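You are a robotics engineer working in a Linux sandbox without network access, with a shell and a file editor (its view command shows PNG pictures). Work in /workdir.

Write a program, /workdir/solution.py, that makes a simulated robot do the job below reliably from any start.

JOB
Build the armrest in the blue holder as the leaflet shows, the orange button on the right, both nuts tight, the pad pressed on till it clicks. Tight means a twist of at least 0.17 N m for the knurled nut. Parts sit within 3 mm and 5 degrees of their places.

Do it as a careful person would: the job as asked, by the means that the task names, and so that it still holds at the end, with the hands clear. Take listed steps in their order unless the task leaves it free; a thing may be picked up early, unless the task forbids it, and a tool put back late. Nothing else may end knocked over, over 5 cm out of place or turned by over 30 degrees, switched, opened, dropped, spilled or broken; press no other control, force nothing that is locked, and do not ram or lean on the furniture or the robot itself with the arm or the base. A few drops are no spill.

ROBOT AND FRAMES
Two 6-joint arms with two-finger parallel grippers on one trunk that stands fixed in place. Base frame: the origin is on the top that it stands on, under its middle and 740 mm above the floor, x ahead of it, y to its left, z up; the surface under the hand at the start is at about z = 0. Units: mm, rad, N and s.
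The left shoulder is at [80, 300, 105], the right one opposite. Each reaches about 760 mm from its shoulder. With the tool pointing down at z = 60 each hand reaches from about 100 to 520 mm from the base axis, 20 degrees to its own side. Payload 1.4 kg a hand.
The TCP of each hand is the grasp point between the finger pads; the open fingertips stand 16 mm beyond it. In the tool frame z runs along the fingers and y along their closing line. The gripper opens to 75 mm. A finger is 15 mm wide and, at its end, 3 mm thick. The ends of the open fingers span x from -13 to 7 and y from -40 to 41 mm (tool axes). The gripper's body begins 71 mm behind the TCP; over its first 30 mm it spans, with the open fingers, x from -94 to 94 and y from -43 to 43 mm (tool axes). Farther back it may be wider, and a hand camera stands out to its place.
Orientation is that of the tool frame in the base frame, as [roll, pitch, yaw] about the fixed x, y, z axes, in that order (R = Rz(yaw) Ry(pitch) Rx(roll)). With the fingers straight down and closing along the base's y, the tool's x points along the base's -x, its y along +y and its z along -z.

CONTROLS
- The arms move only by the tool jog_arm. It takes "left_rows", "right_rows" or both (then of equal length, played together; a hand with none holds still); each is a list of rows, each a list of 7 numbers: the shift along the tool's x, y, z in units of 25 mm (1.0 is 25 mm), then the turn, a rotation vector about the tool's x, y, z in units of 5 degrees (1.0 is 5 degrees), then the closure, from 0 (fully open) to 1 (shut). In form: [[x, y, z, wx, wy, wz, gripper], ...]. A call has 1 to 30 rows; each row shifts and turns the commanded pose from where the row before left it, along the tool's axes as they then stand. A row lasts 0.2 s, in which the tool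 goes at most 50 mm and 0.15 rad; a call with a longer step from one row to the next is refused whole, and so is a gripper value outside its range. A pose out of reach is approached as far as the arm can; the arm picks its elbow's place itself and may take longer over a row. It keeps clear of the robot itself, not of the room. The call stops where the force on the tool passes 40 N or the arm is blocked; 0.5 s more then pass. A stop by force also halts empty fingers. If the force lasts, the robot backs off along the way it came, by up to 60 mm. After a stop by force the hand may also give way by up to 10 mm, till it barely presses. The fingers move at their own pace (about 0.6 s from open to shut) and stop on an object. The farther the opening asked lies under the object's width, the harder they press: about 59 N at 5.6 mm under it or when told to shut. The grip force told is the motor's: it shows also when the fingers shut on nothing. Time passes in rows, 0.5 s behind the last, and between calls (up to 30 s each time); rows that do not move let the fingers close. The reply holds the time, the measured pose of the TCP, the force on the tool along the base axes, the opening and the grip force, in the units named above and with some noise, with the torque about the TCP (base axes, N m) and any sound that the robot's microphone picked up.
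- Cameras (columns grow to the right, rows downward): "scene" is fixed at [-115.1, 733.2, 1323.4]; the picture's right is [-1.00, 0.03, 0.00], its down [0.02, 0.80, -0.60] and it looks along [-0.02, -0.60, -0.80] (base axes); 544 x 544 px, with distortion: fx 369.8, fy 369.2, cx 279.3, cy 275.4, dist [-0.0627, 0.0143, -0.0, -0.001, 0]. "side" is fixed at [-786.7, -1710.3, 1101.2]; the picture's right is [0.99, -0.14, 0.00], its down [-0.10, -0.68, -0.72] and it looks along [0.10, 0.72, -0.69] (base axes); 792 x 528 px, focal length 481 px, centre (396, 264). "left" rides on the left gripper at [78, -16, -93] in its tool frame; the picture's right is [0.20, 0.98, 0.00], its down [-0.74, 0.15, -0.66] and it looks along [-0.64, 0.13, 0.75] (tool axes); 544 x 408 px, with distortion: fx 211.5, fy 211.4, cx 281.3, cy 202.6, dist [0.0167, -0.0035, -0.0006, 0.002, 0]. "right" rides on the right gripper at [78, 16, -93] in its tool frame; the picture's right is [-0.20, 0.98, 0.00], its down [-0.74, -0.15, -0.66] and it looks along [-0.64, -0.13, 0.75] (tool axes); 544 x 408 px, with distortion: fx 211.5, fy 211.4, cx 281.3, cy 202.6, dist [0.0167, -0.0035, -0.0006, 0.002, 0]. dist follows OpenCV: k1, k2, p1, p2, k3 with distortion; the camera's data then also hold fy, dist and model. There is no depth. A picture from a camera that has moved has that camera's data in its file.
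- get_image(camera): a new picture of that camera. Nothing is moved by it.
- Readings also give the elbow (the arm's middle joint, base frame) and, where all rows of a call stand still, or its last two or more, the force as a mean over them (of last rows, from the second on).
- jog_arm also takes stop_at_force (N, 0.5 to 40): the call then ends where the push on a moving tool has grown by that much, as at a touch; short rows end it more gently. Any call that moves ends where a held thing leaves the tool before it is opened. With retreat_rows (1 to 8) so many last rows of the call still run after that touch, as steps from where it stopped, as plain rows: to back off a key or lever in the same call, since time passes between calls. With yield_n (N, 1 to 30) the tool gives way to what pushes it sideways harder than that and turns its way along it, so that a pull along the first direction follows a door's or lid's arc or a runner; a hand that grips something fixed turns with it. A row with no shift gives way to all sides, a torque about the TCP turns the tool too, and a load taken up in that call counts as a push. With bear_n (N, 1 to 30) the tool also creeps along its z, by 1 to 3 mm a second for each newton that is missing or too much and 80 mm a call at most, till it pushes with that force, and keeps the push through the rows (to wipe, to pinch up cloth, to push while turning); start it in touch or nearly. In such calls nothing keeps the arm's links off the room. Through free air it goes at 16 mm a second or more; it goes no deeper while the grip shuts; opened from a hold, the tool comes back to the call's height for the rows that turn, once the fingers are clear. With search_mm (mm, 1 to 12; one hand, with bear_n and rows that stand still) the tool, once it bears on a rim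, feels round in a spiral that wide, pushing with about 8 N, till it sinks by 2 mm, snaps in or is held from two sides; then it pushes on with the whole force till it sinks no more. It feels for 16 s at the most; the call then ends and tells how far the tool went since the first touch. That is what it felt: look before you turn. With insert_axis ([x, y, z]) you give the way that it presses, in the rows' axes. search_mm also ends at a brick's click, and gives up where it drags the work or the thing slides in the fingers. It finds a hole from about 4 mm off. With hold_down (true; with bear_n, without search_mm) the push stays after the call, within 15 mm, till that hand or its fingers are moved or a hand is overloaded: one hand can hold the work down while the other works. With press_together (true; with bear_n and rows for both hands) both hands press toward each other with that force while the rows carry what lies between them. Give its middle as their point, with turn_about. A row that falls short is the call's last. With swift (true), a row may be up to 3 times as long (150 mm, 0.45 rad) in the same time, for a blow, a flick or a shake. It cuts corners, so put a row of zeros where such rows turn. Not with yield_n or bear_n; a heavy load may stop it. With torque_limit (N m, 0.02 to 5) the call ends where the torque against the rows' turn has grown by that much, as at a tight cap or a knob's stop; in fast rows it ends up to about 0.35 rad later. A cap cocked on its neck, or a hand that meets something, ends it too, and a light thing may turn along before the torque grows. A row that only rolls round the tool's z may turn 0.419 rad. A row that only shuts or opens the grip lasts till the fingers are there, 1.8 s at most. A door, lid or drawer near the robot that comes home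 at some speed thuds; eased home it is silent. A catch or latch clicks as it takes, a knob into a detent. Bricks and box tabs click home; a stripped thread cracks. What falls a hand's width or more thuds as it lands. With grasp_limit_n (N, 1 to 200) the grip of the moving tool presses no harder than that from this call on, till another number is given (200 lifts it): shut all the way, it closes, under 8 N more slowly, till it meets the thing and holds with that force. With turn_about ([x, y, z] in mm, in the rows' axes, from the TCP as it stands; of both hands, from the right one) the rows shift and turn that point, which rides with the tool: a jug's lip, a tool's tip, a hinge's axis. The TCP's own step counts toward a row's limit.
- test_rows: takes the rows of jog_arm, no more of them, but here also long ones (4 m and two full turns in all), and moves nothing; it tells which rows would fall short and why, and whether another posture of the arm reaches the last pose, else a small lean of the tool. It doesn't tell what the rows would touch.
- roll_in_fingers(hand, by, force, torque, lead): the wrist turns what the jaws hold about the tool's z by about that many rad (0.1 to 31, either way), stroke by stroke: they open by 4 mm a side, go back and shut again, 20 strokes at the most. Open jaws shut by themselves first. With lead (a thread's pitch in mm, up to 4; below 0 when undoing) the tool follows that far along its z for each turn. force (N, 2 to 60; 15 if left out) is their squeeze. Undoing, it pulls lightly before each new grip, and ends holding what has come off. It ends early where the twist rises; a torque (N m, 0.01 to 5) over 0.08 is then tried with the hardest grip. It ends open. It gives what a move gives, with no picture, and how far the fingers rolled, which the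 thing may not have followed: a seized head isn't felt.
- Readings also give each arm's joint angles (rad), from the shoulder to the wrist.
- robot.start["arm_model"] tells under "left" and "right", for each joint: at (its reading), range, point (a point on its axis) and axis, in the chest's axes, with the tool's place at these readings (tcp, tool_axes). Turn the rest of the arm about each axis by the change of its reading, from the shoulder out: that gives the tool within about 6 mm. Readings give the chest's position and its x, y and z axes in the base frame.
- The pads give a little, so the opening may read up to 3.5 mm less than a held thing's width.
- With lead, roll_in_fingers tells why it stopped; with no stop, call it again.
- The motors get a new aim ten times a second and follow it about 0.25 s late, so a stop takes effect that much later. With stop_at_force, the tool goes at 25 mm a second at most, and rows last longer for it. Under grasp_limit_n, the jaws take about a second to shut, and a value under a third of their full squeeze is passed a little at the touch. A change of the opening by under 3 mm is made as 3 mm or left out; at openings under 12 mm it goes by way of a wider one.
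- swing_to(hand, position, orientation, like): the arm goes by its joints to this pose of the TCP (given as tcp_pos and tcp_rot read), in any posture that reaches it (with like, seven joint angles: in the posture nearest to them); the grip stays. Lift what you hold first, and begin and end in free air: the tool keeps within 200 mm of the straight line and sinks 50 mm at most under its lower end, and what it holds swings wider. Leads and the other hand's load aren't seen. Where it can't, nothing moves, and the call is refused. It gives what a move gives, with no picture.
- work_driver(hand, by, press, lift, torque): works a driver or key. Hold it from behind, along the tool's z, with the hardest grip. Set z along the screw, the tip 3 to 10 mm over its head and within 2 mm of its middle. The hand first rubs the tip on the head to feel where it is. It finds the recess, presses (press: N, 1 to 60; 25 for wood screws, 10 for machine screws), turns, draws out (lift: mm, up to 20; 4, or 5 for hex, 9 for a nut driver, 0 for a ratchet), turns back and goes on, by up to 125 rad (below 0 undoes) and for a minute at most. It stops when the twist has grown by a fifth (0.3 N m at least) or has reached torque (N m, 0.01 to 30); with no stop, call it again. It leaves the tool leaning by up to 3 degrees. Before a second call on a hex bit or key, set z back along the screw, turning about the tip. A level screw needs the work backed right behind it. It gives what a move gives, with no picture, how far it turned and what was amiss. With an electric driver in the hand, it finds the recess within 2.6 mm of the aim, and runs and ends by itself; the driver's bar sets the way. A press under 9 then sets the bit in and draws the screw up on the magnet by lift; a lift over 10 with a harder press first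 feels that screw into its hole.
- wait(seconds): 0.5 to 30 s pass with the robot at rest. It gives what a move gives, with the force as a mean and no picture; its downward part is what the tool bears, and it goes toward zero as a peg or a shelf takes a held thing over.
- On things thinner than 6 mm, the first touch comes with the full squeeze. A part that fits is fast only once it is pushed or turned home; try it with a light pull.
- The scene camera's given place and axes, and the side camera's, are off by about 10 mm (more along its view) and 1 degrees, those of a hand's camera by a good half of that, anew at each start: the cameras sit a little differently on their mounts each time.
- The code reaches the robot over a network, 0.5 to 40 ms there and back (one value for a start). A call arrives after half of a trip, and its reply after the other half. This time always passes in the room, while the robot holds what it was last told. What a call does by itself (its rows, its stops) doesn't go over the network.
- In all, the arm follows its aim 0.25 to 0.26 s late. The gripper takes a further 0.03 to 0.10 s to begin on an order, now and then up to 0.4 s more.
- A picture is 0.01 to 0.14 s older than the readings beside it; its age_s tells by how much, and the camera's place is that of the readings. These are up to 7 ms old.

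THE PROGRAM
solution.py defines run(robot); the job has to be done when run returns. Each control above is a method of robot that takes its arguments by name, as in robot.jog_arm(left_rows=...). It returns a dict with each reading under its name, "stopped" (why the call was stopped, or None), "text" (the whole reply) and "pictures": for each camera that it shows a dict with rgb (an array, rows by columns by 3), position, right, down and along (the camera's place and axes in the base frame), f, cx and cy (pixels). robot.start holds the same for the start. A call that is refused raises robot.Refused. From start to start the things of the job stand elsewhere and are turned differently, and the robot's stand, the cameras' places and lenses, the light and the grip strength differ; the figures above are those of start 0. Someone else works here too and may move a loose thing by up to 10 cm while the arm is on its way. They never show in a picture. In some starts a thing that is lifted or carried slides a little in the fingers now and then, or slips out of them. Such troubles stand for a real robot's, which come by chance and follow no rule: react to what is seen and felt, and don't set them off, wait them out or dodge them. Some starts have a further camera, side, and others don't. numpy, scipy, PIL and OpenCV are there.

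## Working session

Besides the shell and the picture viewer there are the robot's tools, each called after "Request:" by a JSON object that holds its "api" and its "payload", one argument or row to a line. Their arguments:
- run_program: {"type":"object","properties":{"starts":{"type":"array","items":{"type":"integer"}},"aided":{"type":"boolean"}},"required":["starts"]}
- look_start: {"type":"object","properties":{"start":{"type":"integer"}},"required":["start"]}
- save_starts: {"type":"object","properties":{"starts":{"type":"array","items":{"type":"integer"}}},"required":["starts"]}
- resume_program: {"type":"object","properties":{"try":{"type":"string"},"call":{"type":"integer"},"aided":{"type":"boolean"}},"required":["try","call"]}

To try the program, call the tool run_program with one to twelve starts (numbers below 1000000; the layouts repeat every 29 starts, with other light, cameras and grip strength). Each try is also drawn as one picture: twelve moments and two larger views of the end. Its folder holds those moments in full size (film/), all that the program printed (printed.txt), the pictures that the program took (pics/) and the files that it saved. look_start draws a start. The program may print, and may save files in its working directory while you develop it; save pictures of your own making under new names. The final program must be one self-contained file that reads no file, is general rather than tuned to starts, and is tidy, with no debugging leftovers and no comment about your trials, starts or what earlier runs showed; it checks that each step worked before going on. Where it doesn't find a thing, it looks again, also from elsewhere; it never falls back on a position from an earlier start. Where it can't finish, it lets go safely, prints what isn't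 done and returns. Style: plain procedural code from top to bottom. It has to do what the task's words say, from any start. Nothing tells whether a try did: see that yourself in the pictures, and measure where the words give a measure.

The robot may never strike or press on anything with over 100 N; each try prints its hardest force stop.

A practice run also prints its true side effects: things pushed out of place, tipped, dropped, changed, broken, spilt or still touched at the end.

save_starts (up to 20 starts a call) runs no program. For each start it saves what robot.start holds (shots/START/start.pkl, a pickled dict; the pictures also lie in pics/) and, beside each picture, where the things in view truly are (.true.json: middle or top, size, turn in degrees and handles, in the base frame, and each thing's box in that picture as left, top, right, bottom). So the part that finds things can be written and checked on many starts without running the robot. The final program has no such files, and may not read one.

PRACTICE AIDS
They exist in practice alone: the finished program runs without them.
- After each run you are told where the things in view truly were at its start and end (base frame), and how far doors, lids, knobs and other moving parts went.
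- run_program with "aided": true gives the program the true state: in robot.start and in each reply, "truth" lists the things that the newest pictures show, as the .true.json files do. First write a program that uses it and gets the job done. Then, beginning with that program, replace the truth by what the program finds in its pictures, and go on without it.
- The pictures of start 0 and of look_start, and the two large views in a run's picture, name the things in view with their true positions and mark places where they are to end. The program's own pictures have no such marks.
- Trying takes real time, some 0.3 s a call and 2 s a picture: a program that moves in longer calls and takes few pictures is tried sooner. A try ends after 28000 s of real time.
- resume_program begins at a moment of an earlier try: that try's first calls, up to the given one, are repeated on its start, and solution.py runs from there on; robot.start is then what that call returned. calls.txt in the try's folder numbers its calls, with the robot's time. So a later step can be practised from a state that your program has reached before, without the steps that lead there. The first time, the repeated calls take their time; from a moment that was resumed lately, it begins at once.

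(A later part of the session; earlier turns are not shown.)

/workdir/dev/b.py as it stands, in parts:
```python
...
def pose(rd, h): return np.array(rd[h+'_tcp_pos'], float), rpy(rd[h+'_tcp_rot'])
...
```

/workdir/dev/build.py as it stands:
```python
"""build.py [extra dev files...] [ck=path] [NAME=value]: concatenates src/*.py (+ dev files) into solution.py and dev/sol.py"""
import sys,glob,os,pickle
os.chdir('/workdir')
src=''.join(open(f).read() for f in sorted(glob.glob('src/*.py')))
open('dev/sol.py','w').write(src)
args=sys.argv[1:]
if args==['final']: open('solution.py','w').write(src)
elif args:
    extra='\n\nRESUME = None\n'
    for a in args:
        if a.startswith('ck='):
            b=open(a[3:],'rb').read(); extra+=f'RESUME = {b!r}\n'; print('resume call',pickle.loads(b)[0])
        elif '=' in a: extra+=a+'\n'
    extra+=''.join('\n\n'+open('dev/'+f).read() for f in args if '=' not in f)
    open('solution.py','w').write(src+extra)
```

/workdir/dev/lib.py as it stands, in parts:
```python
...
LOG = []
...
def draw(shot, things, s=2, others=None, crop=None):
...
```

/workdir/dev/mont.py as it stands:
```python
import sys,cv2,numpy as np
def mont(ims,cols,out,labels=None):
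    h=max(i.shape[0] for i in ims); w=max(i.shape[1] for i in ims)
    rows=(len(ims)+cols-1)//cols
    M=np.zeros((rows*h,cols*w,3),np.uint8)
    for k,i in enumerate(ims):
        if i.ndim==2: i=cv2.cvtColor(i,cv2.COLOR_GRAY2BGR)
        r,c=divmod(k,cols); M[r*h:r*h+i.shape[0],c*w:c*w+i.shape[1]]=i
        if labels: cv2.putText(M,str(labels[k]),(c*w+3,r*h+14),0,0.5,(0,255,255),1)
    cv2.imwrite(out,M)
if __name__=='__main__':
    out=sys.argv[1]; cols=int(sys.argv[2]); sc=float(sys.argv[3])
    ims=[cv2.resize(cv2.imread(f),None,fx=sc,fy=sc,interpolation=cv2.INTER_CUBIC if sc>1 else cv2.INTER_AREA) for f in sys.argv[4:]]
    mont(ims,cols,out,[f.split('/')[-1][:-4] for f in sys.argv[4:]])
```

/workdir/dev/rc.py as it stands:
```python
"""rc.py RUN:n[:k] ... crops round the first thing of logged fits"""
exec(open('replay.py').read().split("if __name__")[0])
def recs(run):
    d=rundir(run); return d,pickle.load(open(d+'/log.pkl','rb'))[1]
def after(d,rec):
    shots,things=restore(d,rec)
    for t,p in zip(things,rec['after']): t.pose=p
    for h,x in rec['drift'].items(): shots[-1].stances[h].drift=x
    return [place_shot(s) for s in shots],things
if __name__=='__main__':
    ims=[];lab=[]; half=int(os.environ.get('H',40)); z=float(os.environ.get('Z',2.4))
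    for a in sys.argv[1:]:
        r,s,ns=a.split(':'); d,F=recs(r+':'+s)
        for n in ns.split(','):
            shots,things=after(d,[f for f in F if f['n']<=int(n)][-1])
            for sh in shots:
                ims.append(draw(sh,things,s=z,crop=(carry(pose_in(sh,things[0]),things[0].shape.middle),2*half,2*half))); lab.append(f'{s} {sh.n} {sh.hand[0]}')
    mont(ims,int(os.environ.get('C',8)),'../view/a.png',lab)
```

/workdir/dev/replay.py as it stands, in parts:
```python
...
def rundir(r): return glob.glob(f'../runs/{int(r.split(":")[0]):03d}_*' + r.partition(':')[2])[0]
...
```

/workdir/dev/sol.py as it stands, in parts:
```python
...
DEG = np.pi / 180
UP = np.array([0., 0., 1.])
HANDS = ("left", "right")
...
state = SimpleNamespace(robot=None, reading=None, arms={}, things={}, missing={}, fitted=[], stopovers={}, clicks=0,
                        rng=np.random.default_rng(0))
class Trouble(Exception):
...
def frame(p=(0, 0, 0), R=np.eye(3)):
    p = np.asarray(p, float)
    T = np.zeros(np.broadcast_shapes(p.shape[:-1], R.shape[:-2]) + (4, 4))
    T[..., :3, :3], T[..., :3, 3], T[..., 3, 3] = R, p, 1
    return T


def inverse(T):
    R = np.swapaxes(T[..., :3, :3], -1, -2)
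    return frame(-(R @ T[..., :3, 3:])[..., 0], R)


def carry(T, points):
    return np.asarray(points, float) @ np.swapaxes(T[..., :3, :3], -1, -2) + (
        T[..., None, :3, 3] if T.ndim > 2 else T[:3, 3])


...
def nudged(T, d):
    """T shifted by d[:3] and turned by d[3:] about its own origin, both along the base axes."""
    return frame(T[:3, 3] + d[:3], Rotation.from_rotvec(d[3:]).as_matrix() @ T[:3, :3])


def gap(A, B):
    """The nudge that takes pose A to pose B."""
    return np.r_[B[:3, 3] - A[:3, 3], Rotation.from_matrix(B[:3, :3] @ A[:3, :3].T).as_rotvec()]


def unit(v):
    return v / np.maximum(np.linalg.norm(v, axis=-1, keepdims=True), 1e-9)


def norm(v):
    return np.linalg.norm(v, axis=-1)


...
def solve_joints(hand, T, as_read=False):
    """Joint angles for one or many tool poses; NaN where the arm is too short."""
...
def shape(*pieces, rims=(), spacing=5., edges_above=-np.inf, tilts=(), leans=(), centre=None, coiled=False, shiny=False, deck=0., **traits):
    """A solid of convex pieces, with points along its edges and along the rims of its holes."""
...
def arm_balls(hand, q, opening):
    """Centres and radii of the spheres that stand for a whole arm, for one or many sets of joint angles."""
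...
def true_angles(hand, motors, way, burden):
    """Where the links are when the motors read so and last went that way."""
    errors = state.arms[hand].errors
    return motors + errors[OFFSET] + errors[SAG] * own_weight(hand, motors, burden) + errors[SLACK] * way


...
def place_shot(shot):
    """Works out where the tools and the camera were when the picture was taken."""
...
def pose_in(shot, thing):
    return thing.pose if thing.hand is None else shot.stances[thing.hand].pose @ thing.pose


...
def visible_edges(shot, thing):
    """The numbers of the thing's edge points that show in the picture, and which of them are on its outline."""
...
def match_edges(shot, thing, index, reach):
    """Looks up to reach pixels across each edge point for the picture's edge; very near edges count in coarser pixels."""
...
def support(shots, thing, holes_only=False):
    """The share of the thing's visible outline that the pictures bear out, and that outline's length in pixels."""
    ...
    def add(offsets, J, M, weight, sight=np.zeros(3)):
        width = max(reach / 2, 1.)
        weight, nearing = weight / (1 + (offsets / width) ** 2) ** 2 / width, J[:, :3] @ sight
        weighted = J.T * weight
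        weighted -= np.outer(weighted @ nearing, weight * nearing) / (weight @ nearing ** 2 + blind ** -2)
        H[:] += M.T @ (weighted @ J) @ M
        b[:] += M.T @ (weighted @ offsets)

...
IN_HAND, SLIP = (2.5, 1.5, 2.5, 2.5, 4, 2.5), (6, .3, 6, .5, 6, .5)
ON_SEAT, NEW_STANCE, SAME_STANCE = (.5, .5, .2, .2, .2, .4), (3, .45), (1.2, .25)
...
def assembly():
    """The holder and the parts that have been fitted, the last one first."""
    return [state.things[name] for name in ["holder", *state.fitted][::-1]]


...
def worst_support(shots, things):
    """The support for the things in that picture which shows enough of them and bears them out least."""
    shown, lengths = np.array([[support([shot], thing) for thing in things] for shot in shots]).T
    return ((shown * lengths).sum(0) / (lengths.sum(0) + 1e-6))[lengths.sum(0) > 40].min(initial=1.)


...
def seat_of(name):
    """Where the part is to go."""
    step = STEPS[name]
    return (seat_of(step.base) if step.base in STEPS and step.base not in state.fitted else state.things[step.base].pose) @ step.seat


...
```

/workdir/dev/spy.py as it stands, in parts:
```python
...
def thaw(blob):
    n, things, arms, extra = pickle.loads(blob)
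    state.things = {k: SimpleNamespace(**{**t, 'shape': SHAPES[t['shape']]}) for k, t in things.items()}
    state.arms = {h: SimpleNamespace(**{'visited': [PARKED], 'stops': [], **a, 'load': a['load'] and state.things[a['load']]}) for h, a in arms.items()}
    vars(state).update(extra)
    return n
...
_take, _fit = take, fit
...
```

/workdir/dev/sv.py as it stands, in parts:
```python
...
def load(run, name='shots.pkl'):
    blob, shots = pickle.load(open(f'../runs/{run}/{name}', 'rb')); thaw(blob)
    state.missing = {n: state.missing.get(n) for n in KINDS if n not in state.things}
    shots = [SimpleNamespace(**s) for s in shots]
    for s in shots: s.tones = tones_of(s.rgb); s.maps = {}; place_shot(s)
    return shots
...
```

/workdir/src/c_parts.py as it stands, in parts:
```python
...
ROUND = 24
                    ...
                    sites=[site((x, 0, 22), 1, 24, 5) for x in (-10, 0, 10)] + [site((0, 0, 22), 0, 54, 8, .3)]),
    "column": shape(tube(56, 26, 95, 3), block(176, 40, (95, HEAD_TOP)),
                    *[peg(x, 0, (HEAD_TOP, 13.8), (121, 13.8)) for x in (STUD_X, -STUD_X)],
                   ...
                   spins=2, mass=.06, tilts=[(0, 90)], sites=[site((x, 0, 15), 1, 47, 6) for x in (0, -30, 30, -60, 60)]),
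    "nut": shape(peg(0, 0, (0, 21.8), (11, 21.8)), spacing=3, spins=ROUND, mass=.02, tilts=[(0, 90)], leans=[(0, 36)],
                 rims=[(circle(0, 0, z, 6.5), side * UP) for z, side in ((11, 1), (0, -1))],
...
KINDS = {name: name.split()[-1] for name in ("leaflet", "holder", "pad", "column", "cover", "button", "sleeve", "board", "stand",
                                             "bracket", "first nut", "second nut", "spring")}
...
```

View /workdir/view/a.png

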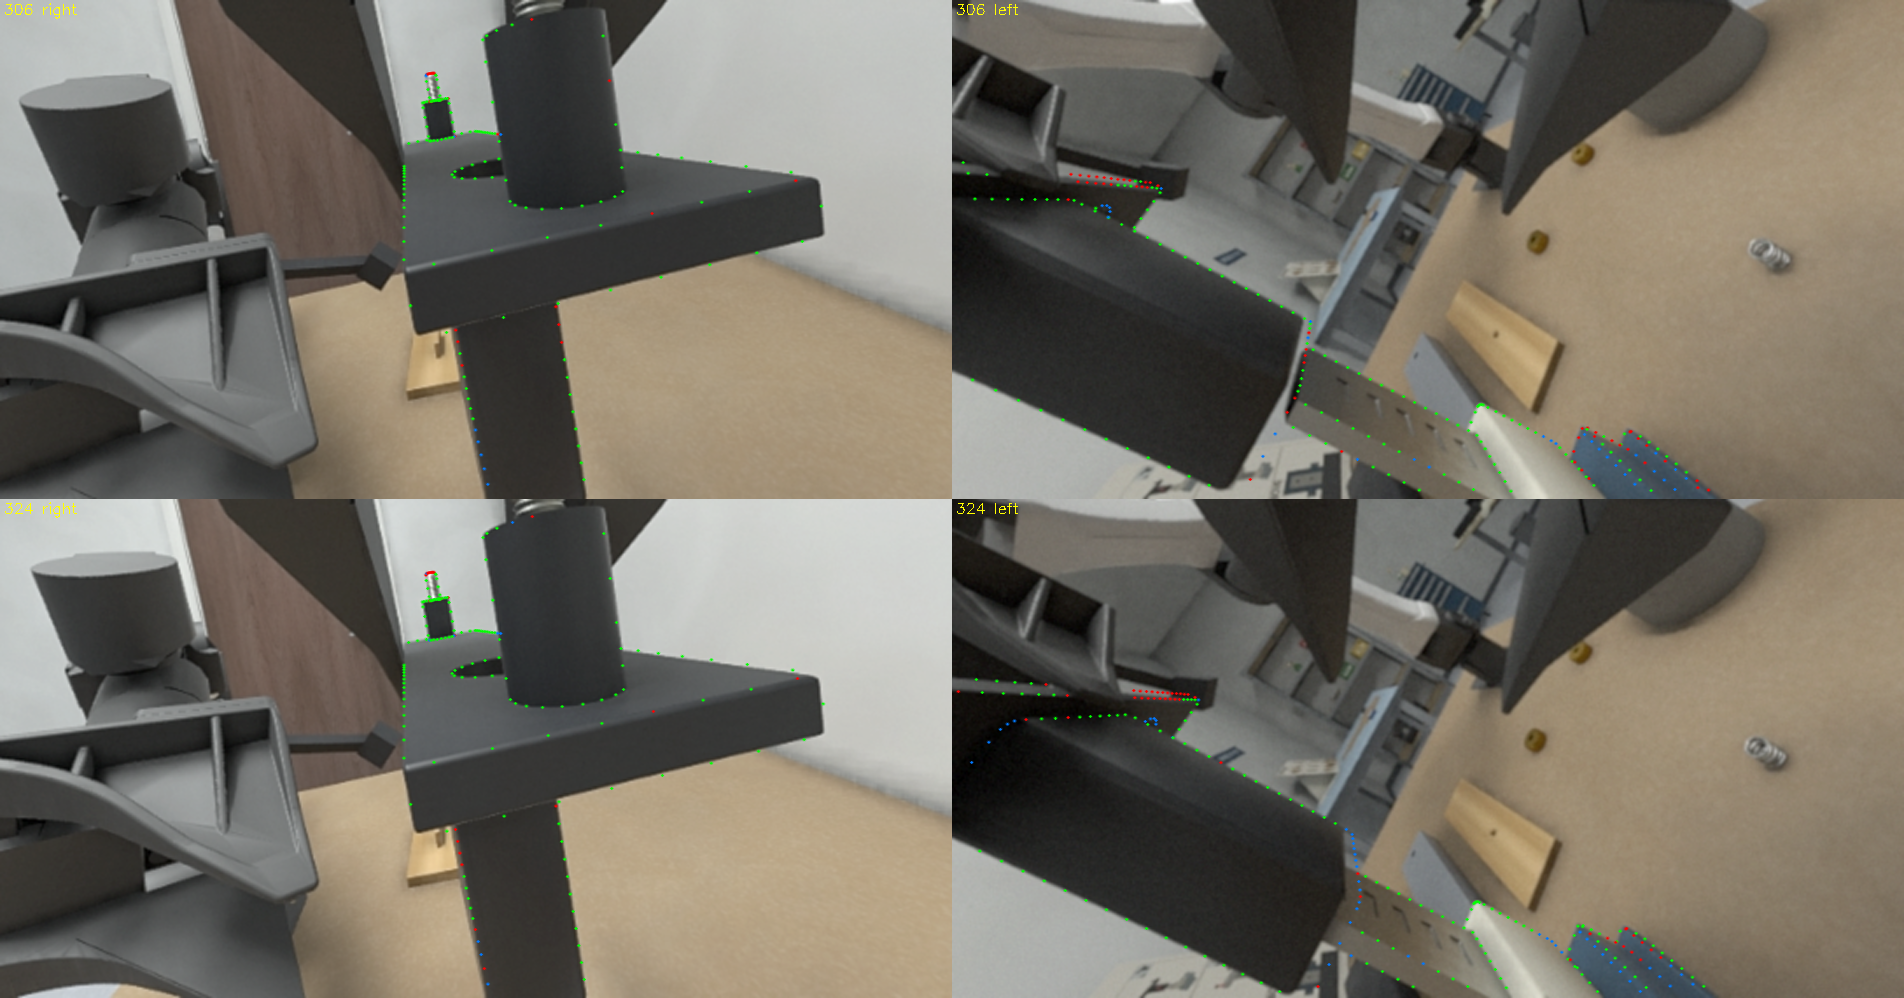

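```bash
cd /workdir/dev; export OPENBLAS_NUM_THREADS=1; cat > t.py <<'EOF'
exec(open('rc.py').read().split("if __name__=='__main__':\n    ims")[0])
d,F=recs('37:121'); ims=[]
for n in (306,324):
  f=[f for f in F if f['n']==n][0]
  for dz in (0,2,4,6):
    shots,things=after(d,f); t=things[0]; shots[1].stances=shots[0].stances; st=shots[0].stances[t.hand]
    st.drift=st.drift+np.r_[0,0,dz,0,0,0]
    for k in range(2): _fit([place_shot(s) for s in shots],[t,*assembly()],[np.multiply(IN_HAND,.5)]+[ON_SEAT]*3,(3,3,2,2),SAME_STANCE,blind=.3)
    print(n,dz,gap(pose_in(shots[0],t),seat_of('column'))/(1,1,1,DEG,DEG,DEG),[np.round(support([s],t),2) for s in shots],[round(worst_support([s],assembly()),2) for s in shots],st.drift/(1,1,1,DEG,DEG,DEG),shots[0].stances['left'].drift/(1,1,1,DEG,DEG,DEG))
  print(norm(shots[1].pose[:3,3]-pose_in(shots[0],t)[:3,3]))
  ims.append(draw(shots[1],[t]+assembly(),s=2.5))
mont(ims,1,'../view/a.png',[0,1])
EOF
python t.py
```

```text
306 0 [ -1.48  -5.23 -81.68   0.49   0.07  -0.01] [array([  0.85, 626.71]), array([  0.66, 416.3 ])] [np.float64(1.0), np.float64(0.78)] [-2.4  -2.29 -0.77  0.65  0.21 -0.18] [-0.15 -2.3   1.81 -0.66  0.25  0.14]
306 2 [ -1.58  -4.98 -83.24   0.8    0.21   0.06] [array([  0.84, 626.6 ]), array([  0.53, 412.96])] [np.float64(1.0), np.float64(0.76)] [-2.5  -2.12  0.84  0.4   0.1  -0.22] [-0.05 -2.59  2.08 -0.49  0.35  0.17]
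306 4 [ -1.53  -5.12 -85.71   0.73   0.24  -0.08] [array([  0.85, 626.66]), array([  0.52, 412.78])] [np.float64(1.0), np.float64(0.75)] [-2.59 -2.03  3.28  0.44  0.08 -0.12] [ 0.08 -2.66  1.97 -0.49  0.36  0.08]
306 6 [ -1.46  -5.17 -86.95   0.75   0.19  -0.07] [array([  0.84, 626.62]), array([  0.5, 407.5])] [np.float64(1.0), np.float64(0.76)] [-2.59 -2.01  4.54  0.44  0.11 -0.14] [-0.01 -2.56  2.02 -0.51  0.33  0.11]
142.3212575606431
324 0 [  0.67  -0.91 -60.34  -0.3    0.05   0.16] [array([  0.86, 626.35]), array([  0.62, 474.25])] [np.float64(1.0), np.float64(0.78)] [-2.09 -3.03 -3.24  0.5   0.06 -0.27] [ 0.04 -3.23  1.2  -0.68  0.34  0.43]
324 2 [  0.7   -1.03 -61.4   -0.42   0.02   0.31] [array([  0.85, 626.36]), array([  0.61, 478.41])] [np.float64(1.0), np.float64(0.78)] [-2.06 -3.14 -2.19  0.62  0.09 -0.4 ] [-0.2  -2.81  1.44 -0.76  0.29  0.55]
324 4 [  1.    -1.68 -64.08  -0.46   0.01  -0.2 ] [array([  0.84, 626.31]), array([  0.62, 464.19])] [np.float64(1.0), np.float64(0.78)] [-2.31 -2.62  0.49  0.65  0.11 -0.02] [ 0.21 -3.2   0.97 -0.74  0.34  0.23]
324 6 [  1.07  -1.81 -64.49  -0.38   0.07  -0.27] [array([  0.85, 626.28]), array([  0.61, 464.24])] [np.float64(1.0), np.float64(0.78)] [-2.47 -2.33  0.91  0.57  0.05  0.03] [ 0.19 -3.11  1.33 -0.64  0.35  0.22]
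146.24984791760463
```

View /workdir/view/a.png

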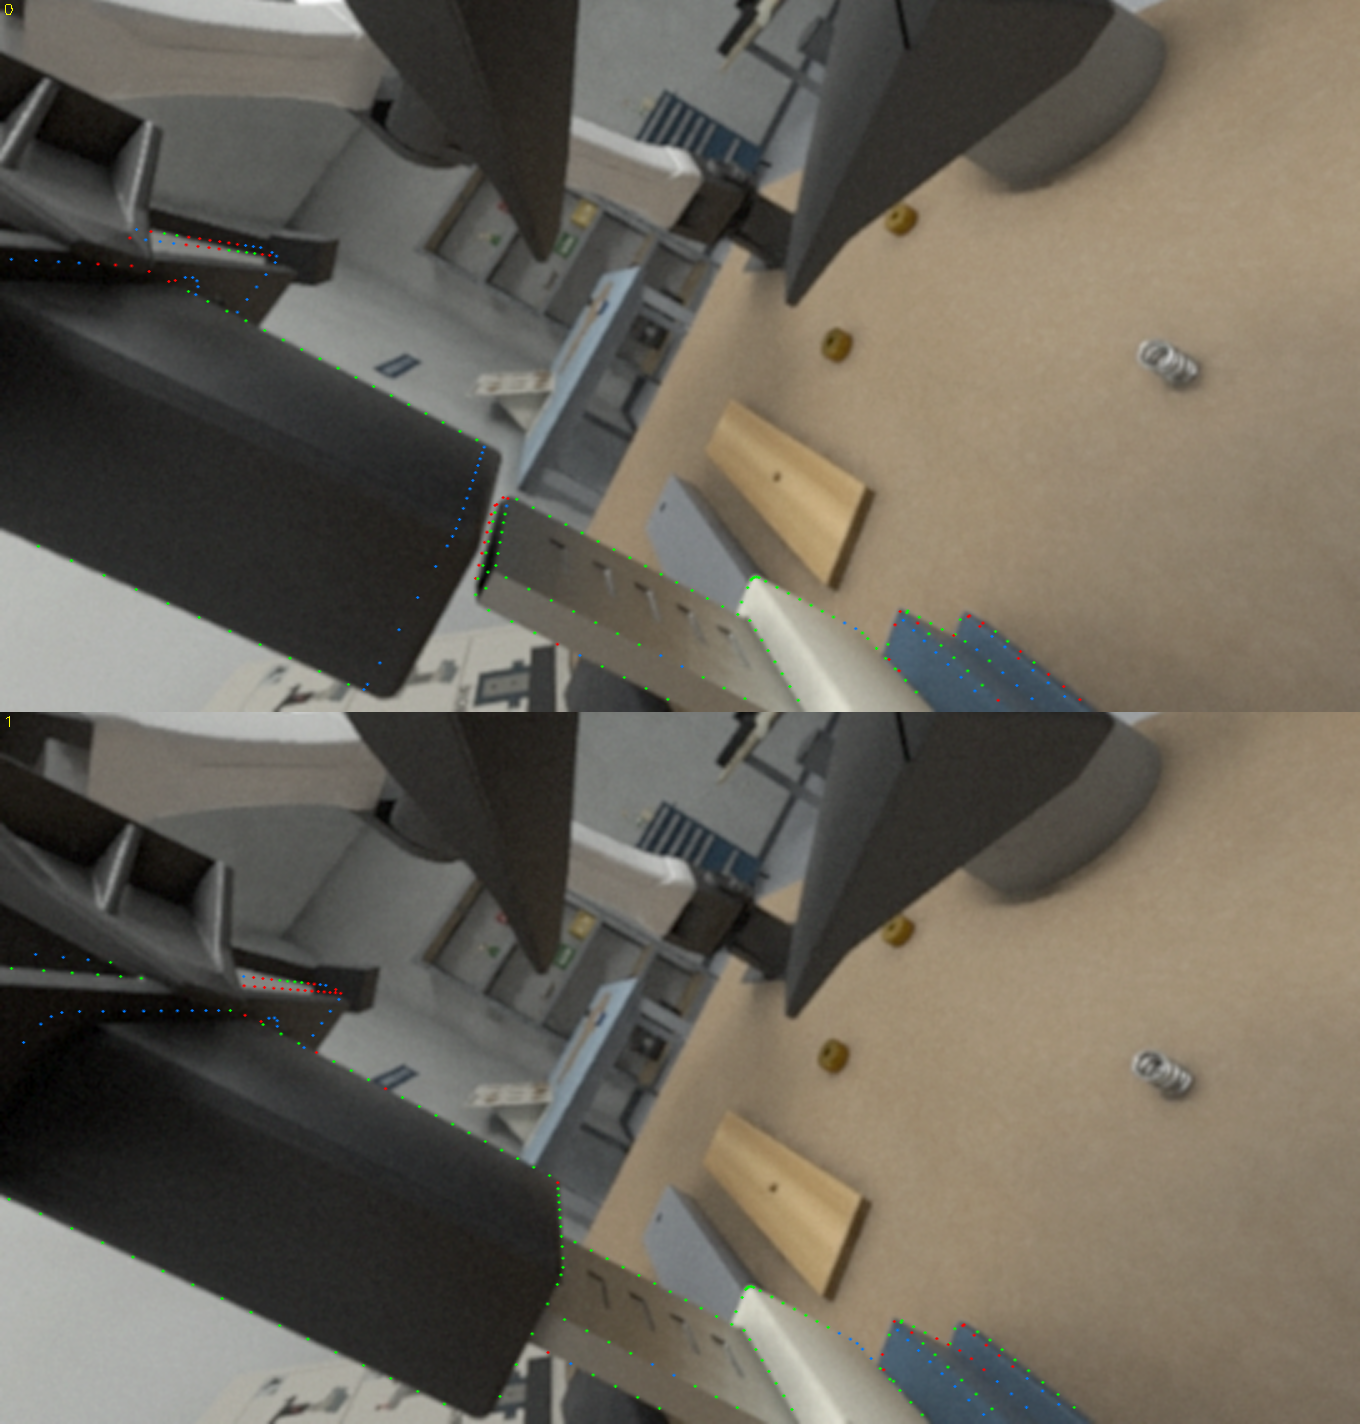

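```bash
cd /workdir/dev; export OPENBLAS_NUM_THREADS=1; cat > t.py <<'EOF'
exec(open('rc.py').read().split("if __name__=='__main__':\n    ims")[0])
import json,collections
S=collections.defaultdict(set)
for f in glob.glob(f'../shots/*/pics/*.true.json'):
    j=json.load(open(f)); j=j['things'] if isinstance(j,dict) else j
    for t in j: S[t['name']].add(tuple(sorted(t['size'])))
print({k:list(v)[:6] for k,v in S.items() if 'col' in k or 'brack' in k})
d,F=recs('37:121'); ims=[]; u=(1,1,1,DEG,DEG,DEG)
for n in (306,324):
  f=[f for f in F if f['n']==n][0]
  for k in (0,1):
    shots,things=after(d,f); t=things[0]; p0=pose_in(shots[k],t); best=(0,)
    h=t.pose
    for i in range(12):
        t.pose=nudged(h,state.rng.normal(size=6)*(2,2,2,.015,.015,.015))
        _fit([shots[k]],[t],[(6,6,6,3,3,3)],(6,5,4,3,3,2,2),(.01,.01)); s=support([shots[k]],t)[0]
        if s>best[0]: best=s,t.pose
    t.pose=best[1]; print(n,k,round(best[0],2),gap(p0,pose_in(shots[k],t))/u, unit(p0[:3,3]-shots[k].pose[:3,3]))
    ims.append(draw(shots[k],[t],s=1.6))
mont(ims,2,'../view/a.png',[0,1,2,3])
EOF
python t.py
```

```text
{'arm bracket': [(50.0, 123.0, 165.0)], 'arm column': [(40.0, 135.0, 176.0)], 'column stand': [(32.0, 70.0, 120.0)]}
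306 0 0.85 [-0.08 -0.14 -0.01 -0.02  0.03 -0.01] [ 0.12  0.71 -0.69]
306 1 0.79 [-2.85  9.1   1.29  0.17 -0.43  3.6 ] [ 0.37 -0.93 -0.09]
324 0 0.86 [-0.08 -0.14  0.   -0.01  0.05 -0.02] [ 0.12  0.73 -0.68]
324 1 0.72 [ 0.68 -1.55  3.66  1.37  0.6  -1.1 ] [ 0.35 -0.91 -0.23]
```

View /workdir/view/a.png

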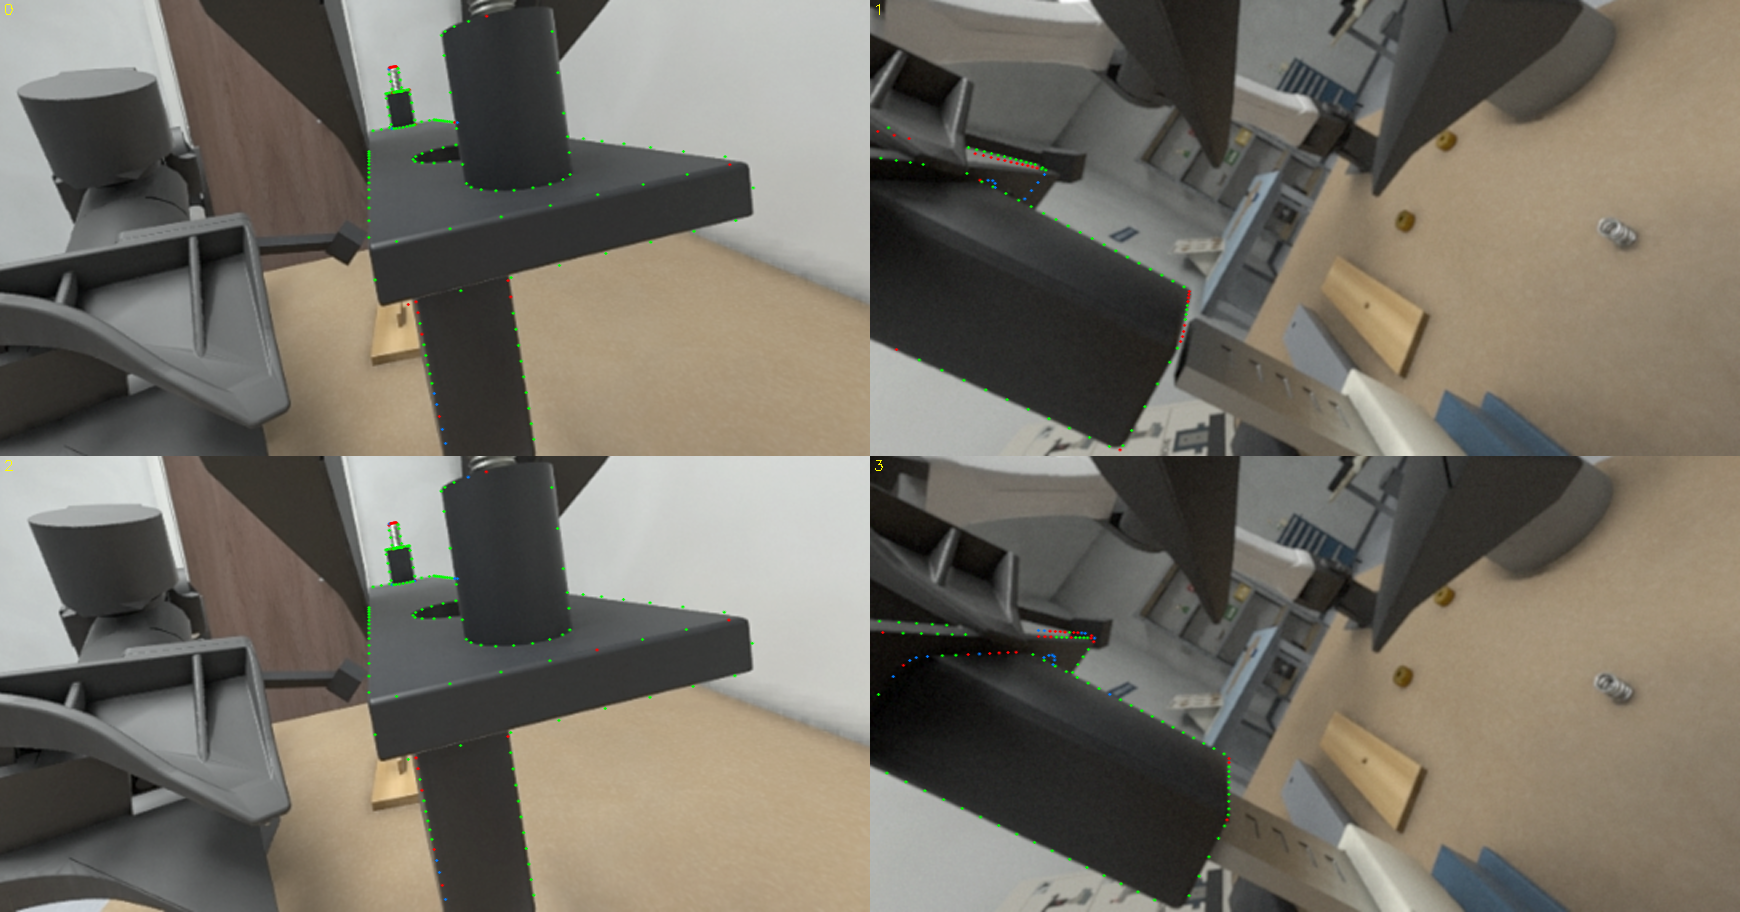

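```bash
cd /workdir/dev; export OPENBLAS_NUM_THREADS=1; cat > t.py <<'EOF'
exec(open('rc.py').read().split("if __name__=='__main__':\n    ims")[0])
R=[]
for run in ('37:121','32:121','32:123','32:125','32:139','32:118','31:117','31:127'):
  d,F=recs(run); F=[f for f in F if 'column' in f['things'][:3]]; last=0
  for f in F:
    if f['n']-last<12: continue
    last=f['n']
    try: shots,things=after(d,f)
    except Exception as e: continue
    t=state.things['column']
    for s in shots:
        idx,out=visible_edges(s,t); sh=t.shape; P=pose_in(s,t); eye=carry(inverse(P),s.pose[:3,3])
        i=idx[out&(abs(sh.along[idx,2])>.99)&(sh.at[idx,2]>5)&(sh.at[idx,2]<88)]
        if len(i)<16 or norm(eye-(0,0,50))>230: continue
        m=match_edges(s,t,i,3); side=unit(np.cross(UP,eye)); pl=m.pull@(P[:3,:3]@side); mm=m.offset/pl; sg=sh.at[i]@side>0; ok=m.belief>.6
        if min((sg&ok).sum(),(~sg&ok).sum())<5: continue
        R.append((np.arctan2(abs(eye[1]),abs(eye[0]))/DEG,np.median(mm[sg&ok])-np.median(mm[~sg&ok]),norm(eye-(0,0,50)),t.hand is not None))
R=np.array(R)
for a in range(0,90,10):
    k=(R[:,0]>=a)&(R[:,0]<a+10); print(a,k.sum(),np.median(R[k,1]).round(2) if k.any() else '',np.sort(R[k,1]).round(1)[:14])
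EOF
python t.py
```

```text
0 36 0.68 [-0.6 -0.1  0.1  0.1  0.1  0.2  0.2  0.3  0.3  0.3  0.3  0.3  0.3  0.4]
10 6 1.39 [-0.6  0.4  1.4  1.4  1.7  2.6]
20 10 1.03 [0.  0.1 0.6 0.9 1.  1.  1.1 1.2 1.3 1.5]
30 11 1.1 [0.9 1.1 1.1 1.1 1.1 1.1 1.1 1.2 1.2 1.5 1.5]
40 5 0.29 [-0.4  0.2  0.3  0.4  1.5]
50 4 0.63 [0.6 0.6 0.6 0.8]
60 3 0.72 [0.7 0.7 1.1]
70 17 0.07 [-1.1 -0.6 -0.3 -0.1 -0.1 -0.1  0.   0.1  0.1  0.1  0.1  0.2  0.2  0.5]
80 17 0.28 [-0.3 -0.2 -0.   0.   0.   0.1  0.2  0.2  0.3  0.3  0.3  0.3  0.3  0.4]
```

```bash
cd /workdir/dev; export OPENBLAS_NUM_THREADS=1; sed -i 's/tube(56, 26, 95, 3)/tube(56.1, 26.1, 95, 1.8)/' ../src/c_parts.py; python build.py; cat > res.py <<'EOF'
exec(open('rc.py').read().split("if __name__=='__main__':\n    ims")[0])
import collections
G=collections.defaultdict(list)
for run in sys.argv[1:]:
  d,F=recs(run); last=0
  for f in F:
    if f['n']-last<7 or not f['things']: continue
    last=f['n']
    try: shots,things=after(d,f)
    except Exception as e: continue
    for t in things[:2]:
      if t is None or t.shape.coiled: continue
      for s in shots:
        idx,out=visible_edges(s,t); sh=t.shape; P=pose_in(s,t); eye=carry(inverse(P),s.pose[:3,3])
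        i=idx[out&~sh.on_rim[idx]]; i=i[norm(sh.at[i]-eye)<200]
        if len(i)<16 or support([s],t)[0]<.7: continue
        m=match_edges(s,t,i,3); o=unit(np.cross(sh.along[i],sh.at[i]-eye)); o*=np.sign((o*(sh.n1[i]+sh.n2[i])).sum(1))[:,None]
        mm=m.offset/(m.pull*(o@P[:3,:3].T)).sum(1); loc=collections.defaultdict(list)
        for k,j in enumerate(i):
            if m.belief[k]>.6 and m.size[k]>.15:
                ax=abs(sh.along[j]).argmax(); p=sh.at[j].copy()
                if sh.spins==ROUND: key=('z',int(round(norm(p[:2])))) if ax==2 else ('ring',int(round(p[2])))
                elif abs(sh.along[j,ax])<.999: continue
                else:
                    p[1]=abs(p[1]); p[0]=abs(p[0]) if t.name!='bracket' and t.name!='holder' else p[0]
                    key=('xyz'[ax],*[int(v) for v in (np.delete(p,ax)/3).round()*3])
                loc[key].append(mm[k])
        for key,v in loc.items():
            if len(v)>=3: G[KINDS[t.name],key].append(np.median(v))
for name in sorted({k[0] for k in G}):
    print(name,'; '.join(f"{' '.join(map(str,key))}: {np.median(v):+.1f}({len(v)})" for (n,key),v in sorted(G.items()) if n==name and len(v)>=8))
EOF
python res.py 37:121 32:121 32:123 32:125 32:139 32:118 31:117 31:127
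```

```text
bracket x 24 0: -0.1(35); x 24 6: -0.0(25); y -3 0: -0.3(27); y -3 162: +0.1(9); y 0 165: -0.2(26); z -3 21: +0.0(158); z -3 24: +0.0(83); z 3 21: +0.0(145); z 3 24: +0.1(85)
button ring 0: -0.1(47); ring 3: -0.1(12); ring 22: -0.0(49); ring 30: -0.1(60); ring 37: -0.3(14); z 3: -0.0(41); z 10: -0.1(50); z 14: -0.0(40)
column x 12 0: +0.0(75); x 12 96: +0.1(50); x 21 96: -0.1(94); x 21 102: -0.1(137); y 27 0: -0.7(27); y 27 96: -0.2(35); y 87 96: -0.2(103); y 87 102: -0.1(46); z 27 12: -0.1(151); z 69 0: -0.1(17); z 69 3: -0.2(39); z 72 0: -0.2(41); z 72 3: -0.1(15); z 72 6: -0.0(24); z 75 3: +0.0(41); z 75 6: -0.0(48); z 78 0: -0.0(43); z 78 3: -0.1(14); z 78 6: -0.0(52); z 81 0: +0.0(13); z 81 3: +0.0(35)
cover x 24 0: -0.1(16); x 24 27: -0.0(68); y 90 0: -0.1(44); y 90 27: -0.0(13); z 90 24: +0.0(57)
holder x 27 42: +0.1(39); x 39 42: +0.0(10); x 42 12: -0.1(48); x 48 0: -0.3(48); x 48 9: -0.5(19); x 69 0: -0.2(22); y -27 0: +0.7(31); y -21 12: -0.2(49); y -6 42: +0.1(45); y 42 0: -0.3(23); y 66 9: +0.0(14); z -21 42: -0.0(20); z 30 42: -0.0(44)
nut ring 0: -0.1(71); ring 11: -0.2(68); z 11: +0.4(58)
pad x 27 30: +0.0(24)
sleeve x 9 39: -0.0(31); x 12 0: +0.0(39); x 12 39: -0.0(20); y 24 0: -0.0(10); y 24 39: -0.1(16); y 27 0: +0.0(11); y 27 39: +0.0(19); z 24 12: +0.0(20); z 27 9: -0.0(31); z 27 12: -0.0(41)
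```

```bash
cd /workdir/dev; export OPENBLAS_NUM_THREADS=1; sed -i 's/peg(0, 0, (0, 21.8), (11, 21.8))/peg(0, 0, (.1, 22.5), (10.9, 22.5))/' ../src/c_parts.py; python build.py; ls ../runs/037_start121/film; cat > t.py <<'EOF'
exec(open('replay.py').read().split("if __name__")[0])
d=rundir('37:121'); LOG,F=pickle.load(open(d+'/log.pkl','rb'))
thaw(open(d+'/ck_column_held.pkl','rb').read())
for e in LOG:
    r=e['r']
    if 282<=e['n']<=296 and e['name']!='get_image':
        q={h:true_angles(h,solve_joints(h,frame(r[h+'_tcp_pos'],Rotation.from_euler('xyz',r[h+'_tcp_rot']).as_matrix()),True),0,np.zeros(4)) for h in HANDS}
        c,rad=arm_balls('right',q['right'],50); B=np.column_stack(arm_balls('left',q['left'],75))
        D=norm(c[:,None]-B[:,:3])-rad[:,None]-B[:,3]; i,j=np.unravel_index(D.argmin(),D.shape)
        print(e['n'],r['t'],round(D.min()),i-len(c),c[i].round(),j-len(B),B[j].round(),r['right_ft_force'],r['left_ft_force'],[l for l in r['text'].split('\n') if 'leant' in l], r['right_elbow'])
print(c[-13:].round()); print(state.arms['right'].errors[:6]/DEG)
EOF
python t.py | cut -c1-220
```

```text
00_0s.png
01_22s.png
02_50s.png
03_68s.png
04_116s.png
05_147s.png
06_196s.png
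07_236s.png
08_278s.png
09_340s.png
10_434s.png
11_511s.png
282 451.0 235 -7 [ -32. -156.  340.] -7 [-57. 171. 344.  46.] [0.1, -0.4, -0.3] [1.6, -1.3, -3.6] [] [-21.0, -176.9, 309.2]
283 457.5 241 -19 [256.  55. 230.] -4 [ 13. 251. 209.  50.] [-4.0, -6.7, -4.8] [2.2, -1.0, -4.0] [] [129.0, -192.0, 346.1]
284 459.5 84 -15 [184. 219. 336.] -19 [ 96. 321. 387.  22.] [3.7, -8.2, 0.2] [3.1, -2.1, -3.6] ['the right forearm leant on something, up to 10 N'] [96.0, -128.1, 318.0]
286 461.9 59 -27 [166. 251. 170.] -6 [ 50. 292. 141.  50.] [-1.3, -13.9, -3.7] [1.3, -1.4, -4.2] ['the right forearm leant on something, up to 8 N'] [96.0, -104.1, 299.1]
287 463.2 58 -27 [166. 250. 167.] -6 [ 50. 292. 141.  50.] [1.6, 5.1, 3.7] [1.8, -0.8, -4.1] [] [96.0, -104.1, 299.1]
289 464.6 60 -27 [170. 254. 161.] -6 [ 50. 292. 141.  50.] [-3.3, -12.9, -4.3] [2.0, -2.0, -3.6] [] [98.0, -98.1, 293.2]
290 466.1 59 -27 [171. 255. 149.] -6 [ 50. 292. 141.  50.] [1.5, 7.6, 3.0] [1.4, -0.7, -3.1] [] [97.1, -97.0, 292.1]
291 467.2 60 -27 [171. 255. 158.] -6 [ 50. 292. 141.  50.] [-2.0, -8.6, -3.6] [0.3, -0.4, -2.5] [] [98.1, -98.2, 292.1]
292 468.5 60 -27 [171. 255. 158.] -6 [ 50. 292. 141.  50.] [1.1, 0.5, 0.8] [1.5, -0.8, -2.5] [] [97.1, -97.0, 292.1]
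293 469.9 60 -27 [171. 256. 158.] -6 [ 50. 292. 141.  50.] [0.2, -0.7, -1.4] [1.5, 0.1, -2.8] [] [97.1, -97.0, 292.1]
294 471.8 68 -15 [182. 253. 322.] -19 [ 96. 321. 388.  22.] [-1.7, -14.0, -8.7] [1.1, -0.5, -2.2] ['the right forearm leant on something, up to 5 N'] [100.0, -90.0, 284.0]
296 475.5 234 -39 [254.  99. 407.] -19 [ 96. 321. 388.  22.] [1.7, 3.4, -0.5] [1.8, -0.1, -1.8] ['the right forearm leant on something, up to 4 N'] [145.2, -180.9, 336.9]
[[ 258.  -28.  507.]
 [ 237.  -57.  487.]
 [ 215.  -86.  467.]
 [ 194. -115.  447.]
 [ 173. -144.  427.]
 [ 151. -173.  407.]
 [ 143. -184.  375.]
 [  89. -264.  143.]
 [ 101. -247.  181.]
 [ 113. -230.  220.]
 [ 125. -212.  258.]
 [ 137. -195.  297.]
 [ 150. -177.  335.]]
[-1.77  0.9   0.7   2.37  0.89 -1.45]
```

```bash
cd /workdir; cat > solution.py <<'EOF'
def run(robot):
    for c in ("scene", "side", "left", "right"):
        try: robot.get_image(camera=c)
        except robot.Refused: pass
    print(robot.start["text"])
EOF
```

```text
(no output)
```

Request:
{"api": "resume_program", "payload": {
  "try": "037_start121",
  "call": 284
}}

```text
start 121: the program ran to its end; ended at 450 s after 4 calls; force stops 1, the hardest at 41 N; side effects: none; picture: runs/038_start121/film.png
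truly, at the start (base frame, mm): arm bracket middle [511.0, 195.0, 83.0], turned 37.0 degrees; guide sleeve middle [167.0, 369.0, 20.0], turned 74.0 degrees; arm column middle [221.0, 478.0, 80.0], turned -171.0 degrees; height button middle [344.0, 0.0, 19.0], turned -101.0 degrees; head cover middle [330.0, -146.0, 13.0], turned -89.0 degrees; knurled nut middle [63.0, -97.0, 6.0], turned -57.0 degrees; arm pad middle [433.0, -129.0, 16.0], turned -79.0 degrees; column stand middle [246.0, 423.0, 16.0], turned -95.0 degrees; leaflet middle [605.0, -180.0, 133.0], turned -90.0 degrees; fittings board middle [256.0, -130.0, 6.0], turned -90.0 degrees
truly, at the end (base frame, mm): arm bracket middle [334.0, 99.0, 95.0], turned -90.0 degrees; guide sleeve middle [483.0, 335.0, 12.0], turned -81.0 degrees; arm column middle [216.0, 585.0, 18.0], turned -180.0 degrees; height button middle [344.0, 0.0, 19.0], turned -101.0 degrees; head cover middle [330.0, -146.0, 13.0], turned -89.0 degrees; knurled nut middle [63.0, -97.0, 6.0], turned -57.0 degrees; arm pad middle [433.0, -129.0, 16.0], turned -79.0 degrees; fittings board middle [256.0, -130.0, 6.0], turned -90.0 degrees; leaflet middle [605.0, -180.0, 133.0], turned -90.0 degrees; column stand middle [246.0, 422.0, 16.0], turned -95.0 degrees
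t: 450.1
left_tcp_pos: [372.1, 240.8, 320.9]
left_tcp_rot: [1.576, 0.999, 2.327]
left_ft_force: [1.9, -1.6, 3.1]
left_ft_torque: [-0.01, 0.0, -0.14]
left_width: 58.9
left_gripper_force: 0.0
left_joint angles: [0.744, -0.25, 0.0, 2.059, -0.201, 3.065, -0.534]
left_elbow: [27.0, 331.0, 361.0]
right_tcp_pos: [382.8, 109.4, 248.4]
right_tcp_rot: [3.0, 0.937, -2.669]
right_ft_force: [-1.4, -4.1, -0.2]
right_ft_torque: [-0.11, 0.07, 0.05]
right_width: 58.1
right_gripper_force: 0.0
right_joint angles: [0.96, 0.372, 0.0, 1.136, 0.714, 1.822, 0.29]
right_elbow: [126.2, -204.9, 351.0]
right hand out of reach, approached as far as the arm can: row 1 (row 1: the arm would meet the other arm; short by 41.0 mm and 0.052 rad)
right joints allow a turn about the tool's z of: [1.222, 0.0]
chest position: [-0.0, -0.1, 104.8]
chest axes: [[1.0, 0.0, 0.0], [0.0, 1.0, 0.0], [0.0, 0.0, 1.0]]
stops so far: 1, the hardest at 41 N
```

```bash
cd /workdir; ls; wc -l src/*.py; ls runs | tail -20; df -h /workdir | tail -1
```

```text
dev
pics
runs
shots
solution.py
src
start0
view
   167 src/a_geo.py
    85 src/b_shapes.py
    67 src/c_parts.py
   311 src/d_arm.py
   357 src/e_see.py
   224 src/f_find.py
   135 src/g_plan.py
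    55 src/h_steer.py
   164 src/h_z_look.py
   332 src/i_handle.py
    75 src/j_nuts.py
   196 src/k_job.py
  2168 total
030_start120
030_start129
031_start116
031_start117
031_start120
031_start122
031_start127
031_start129
032_start118
032_start121
032_start123
032_start125
032_start139
032_start140
033_start121
034_start121
035_start0
036_start0
037_start121
038_start121
/dev/vda        252G  5.5G   76G   7% /
```

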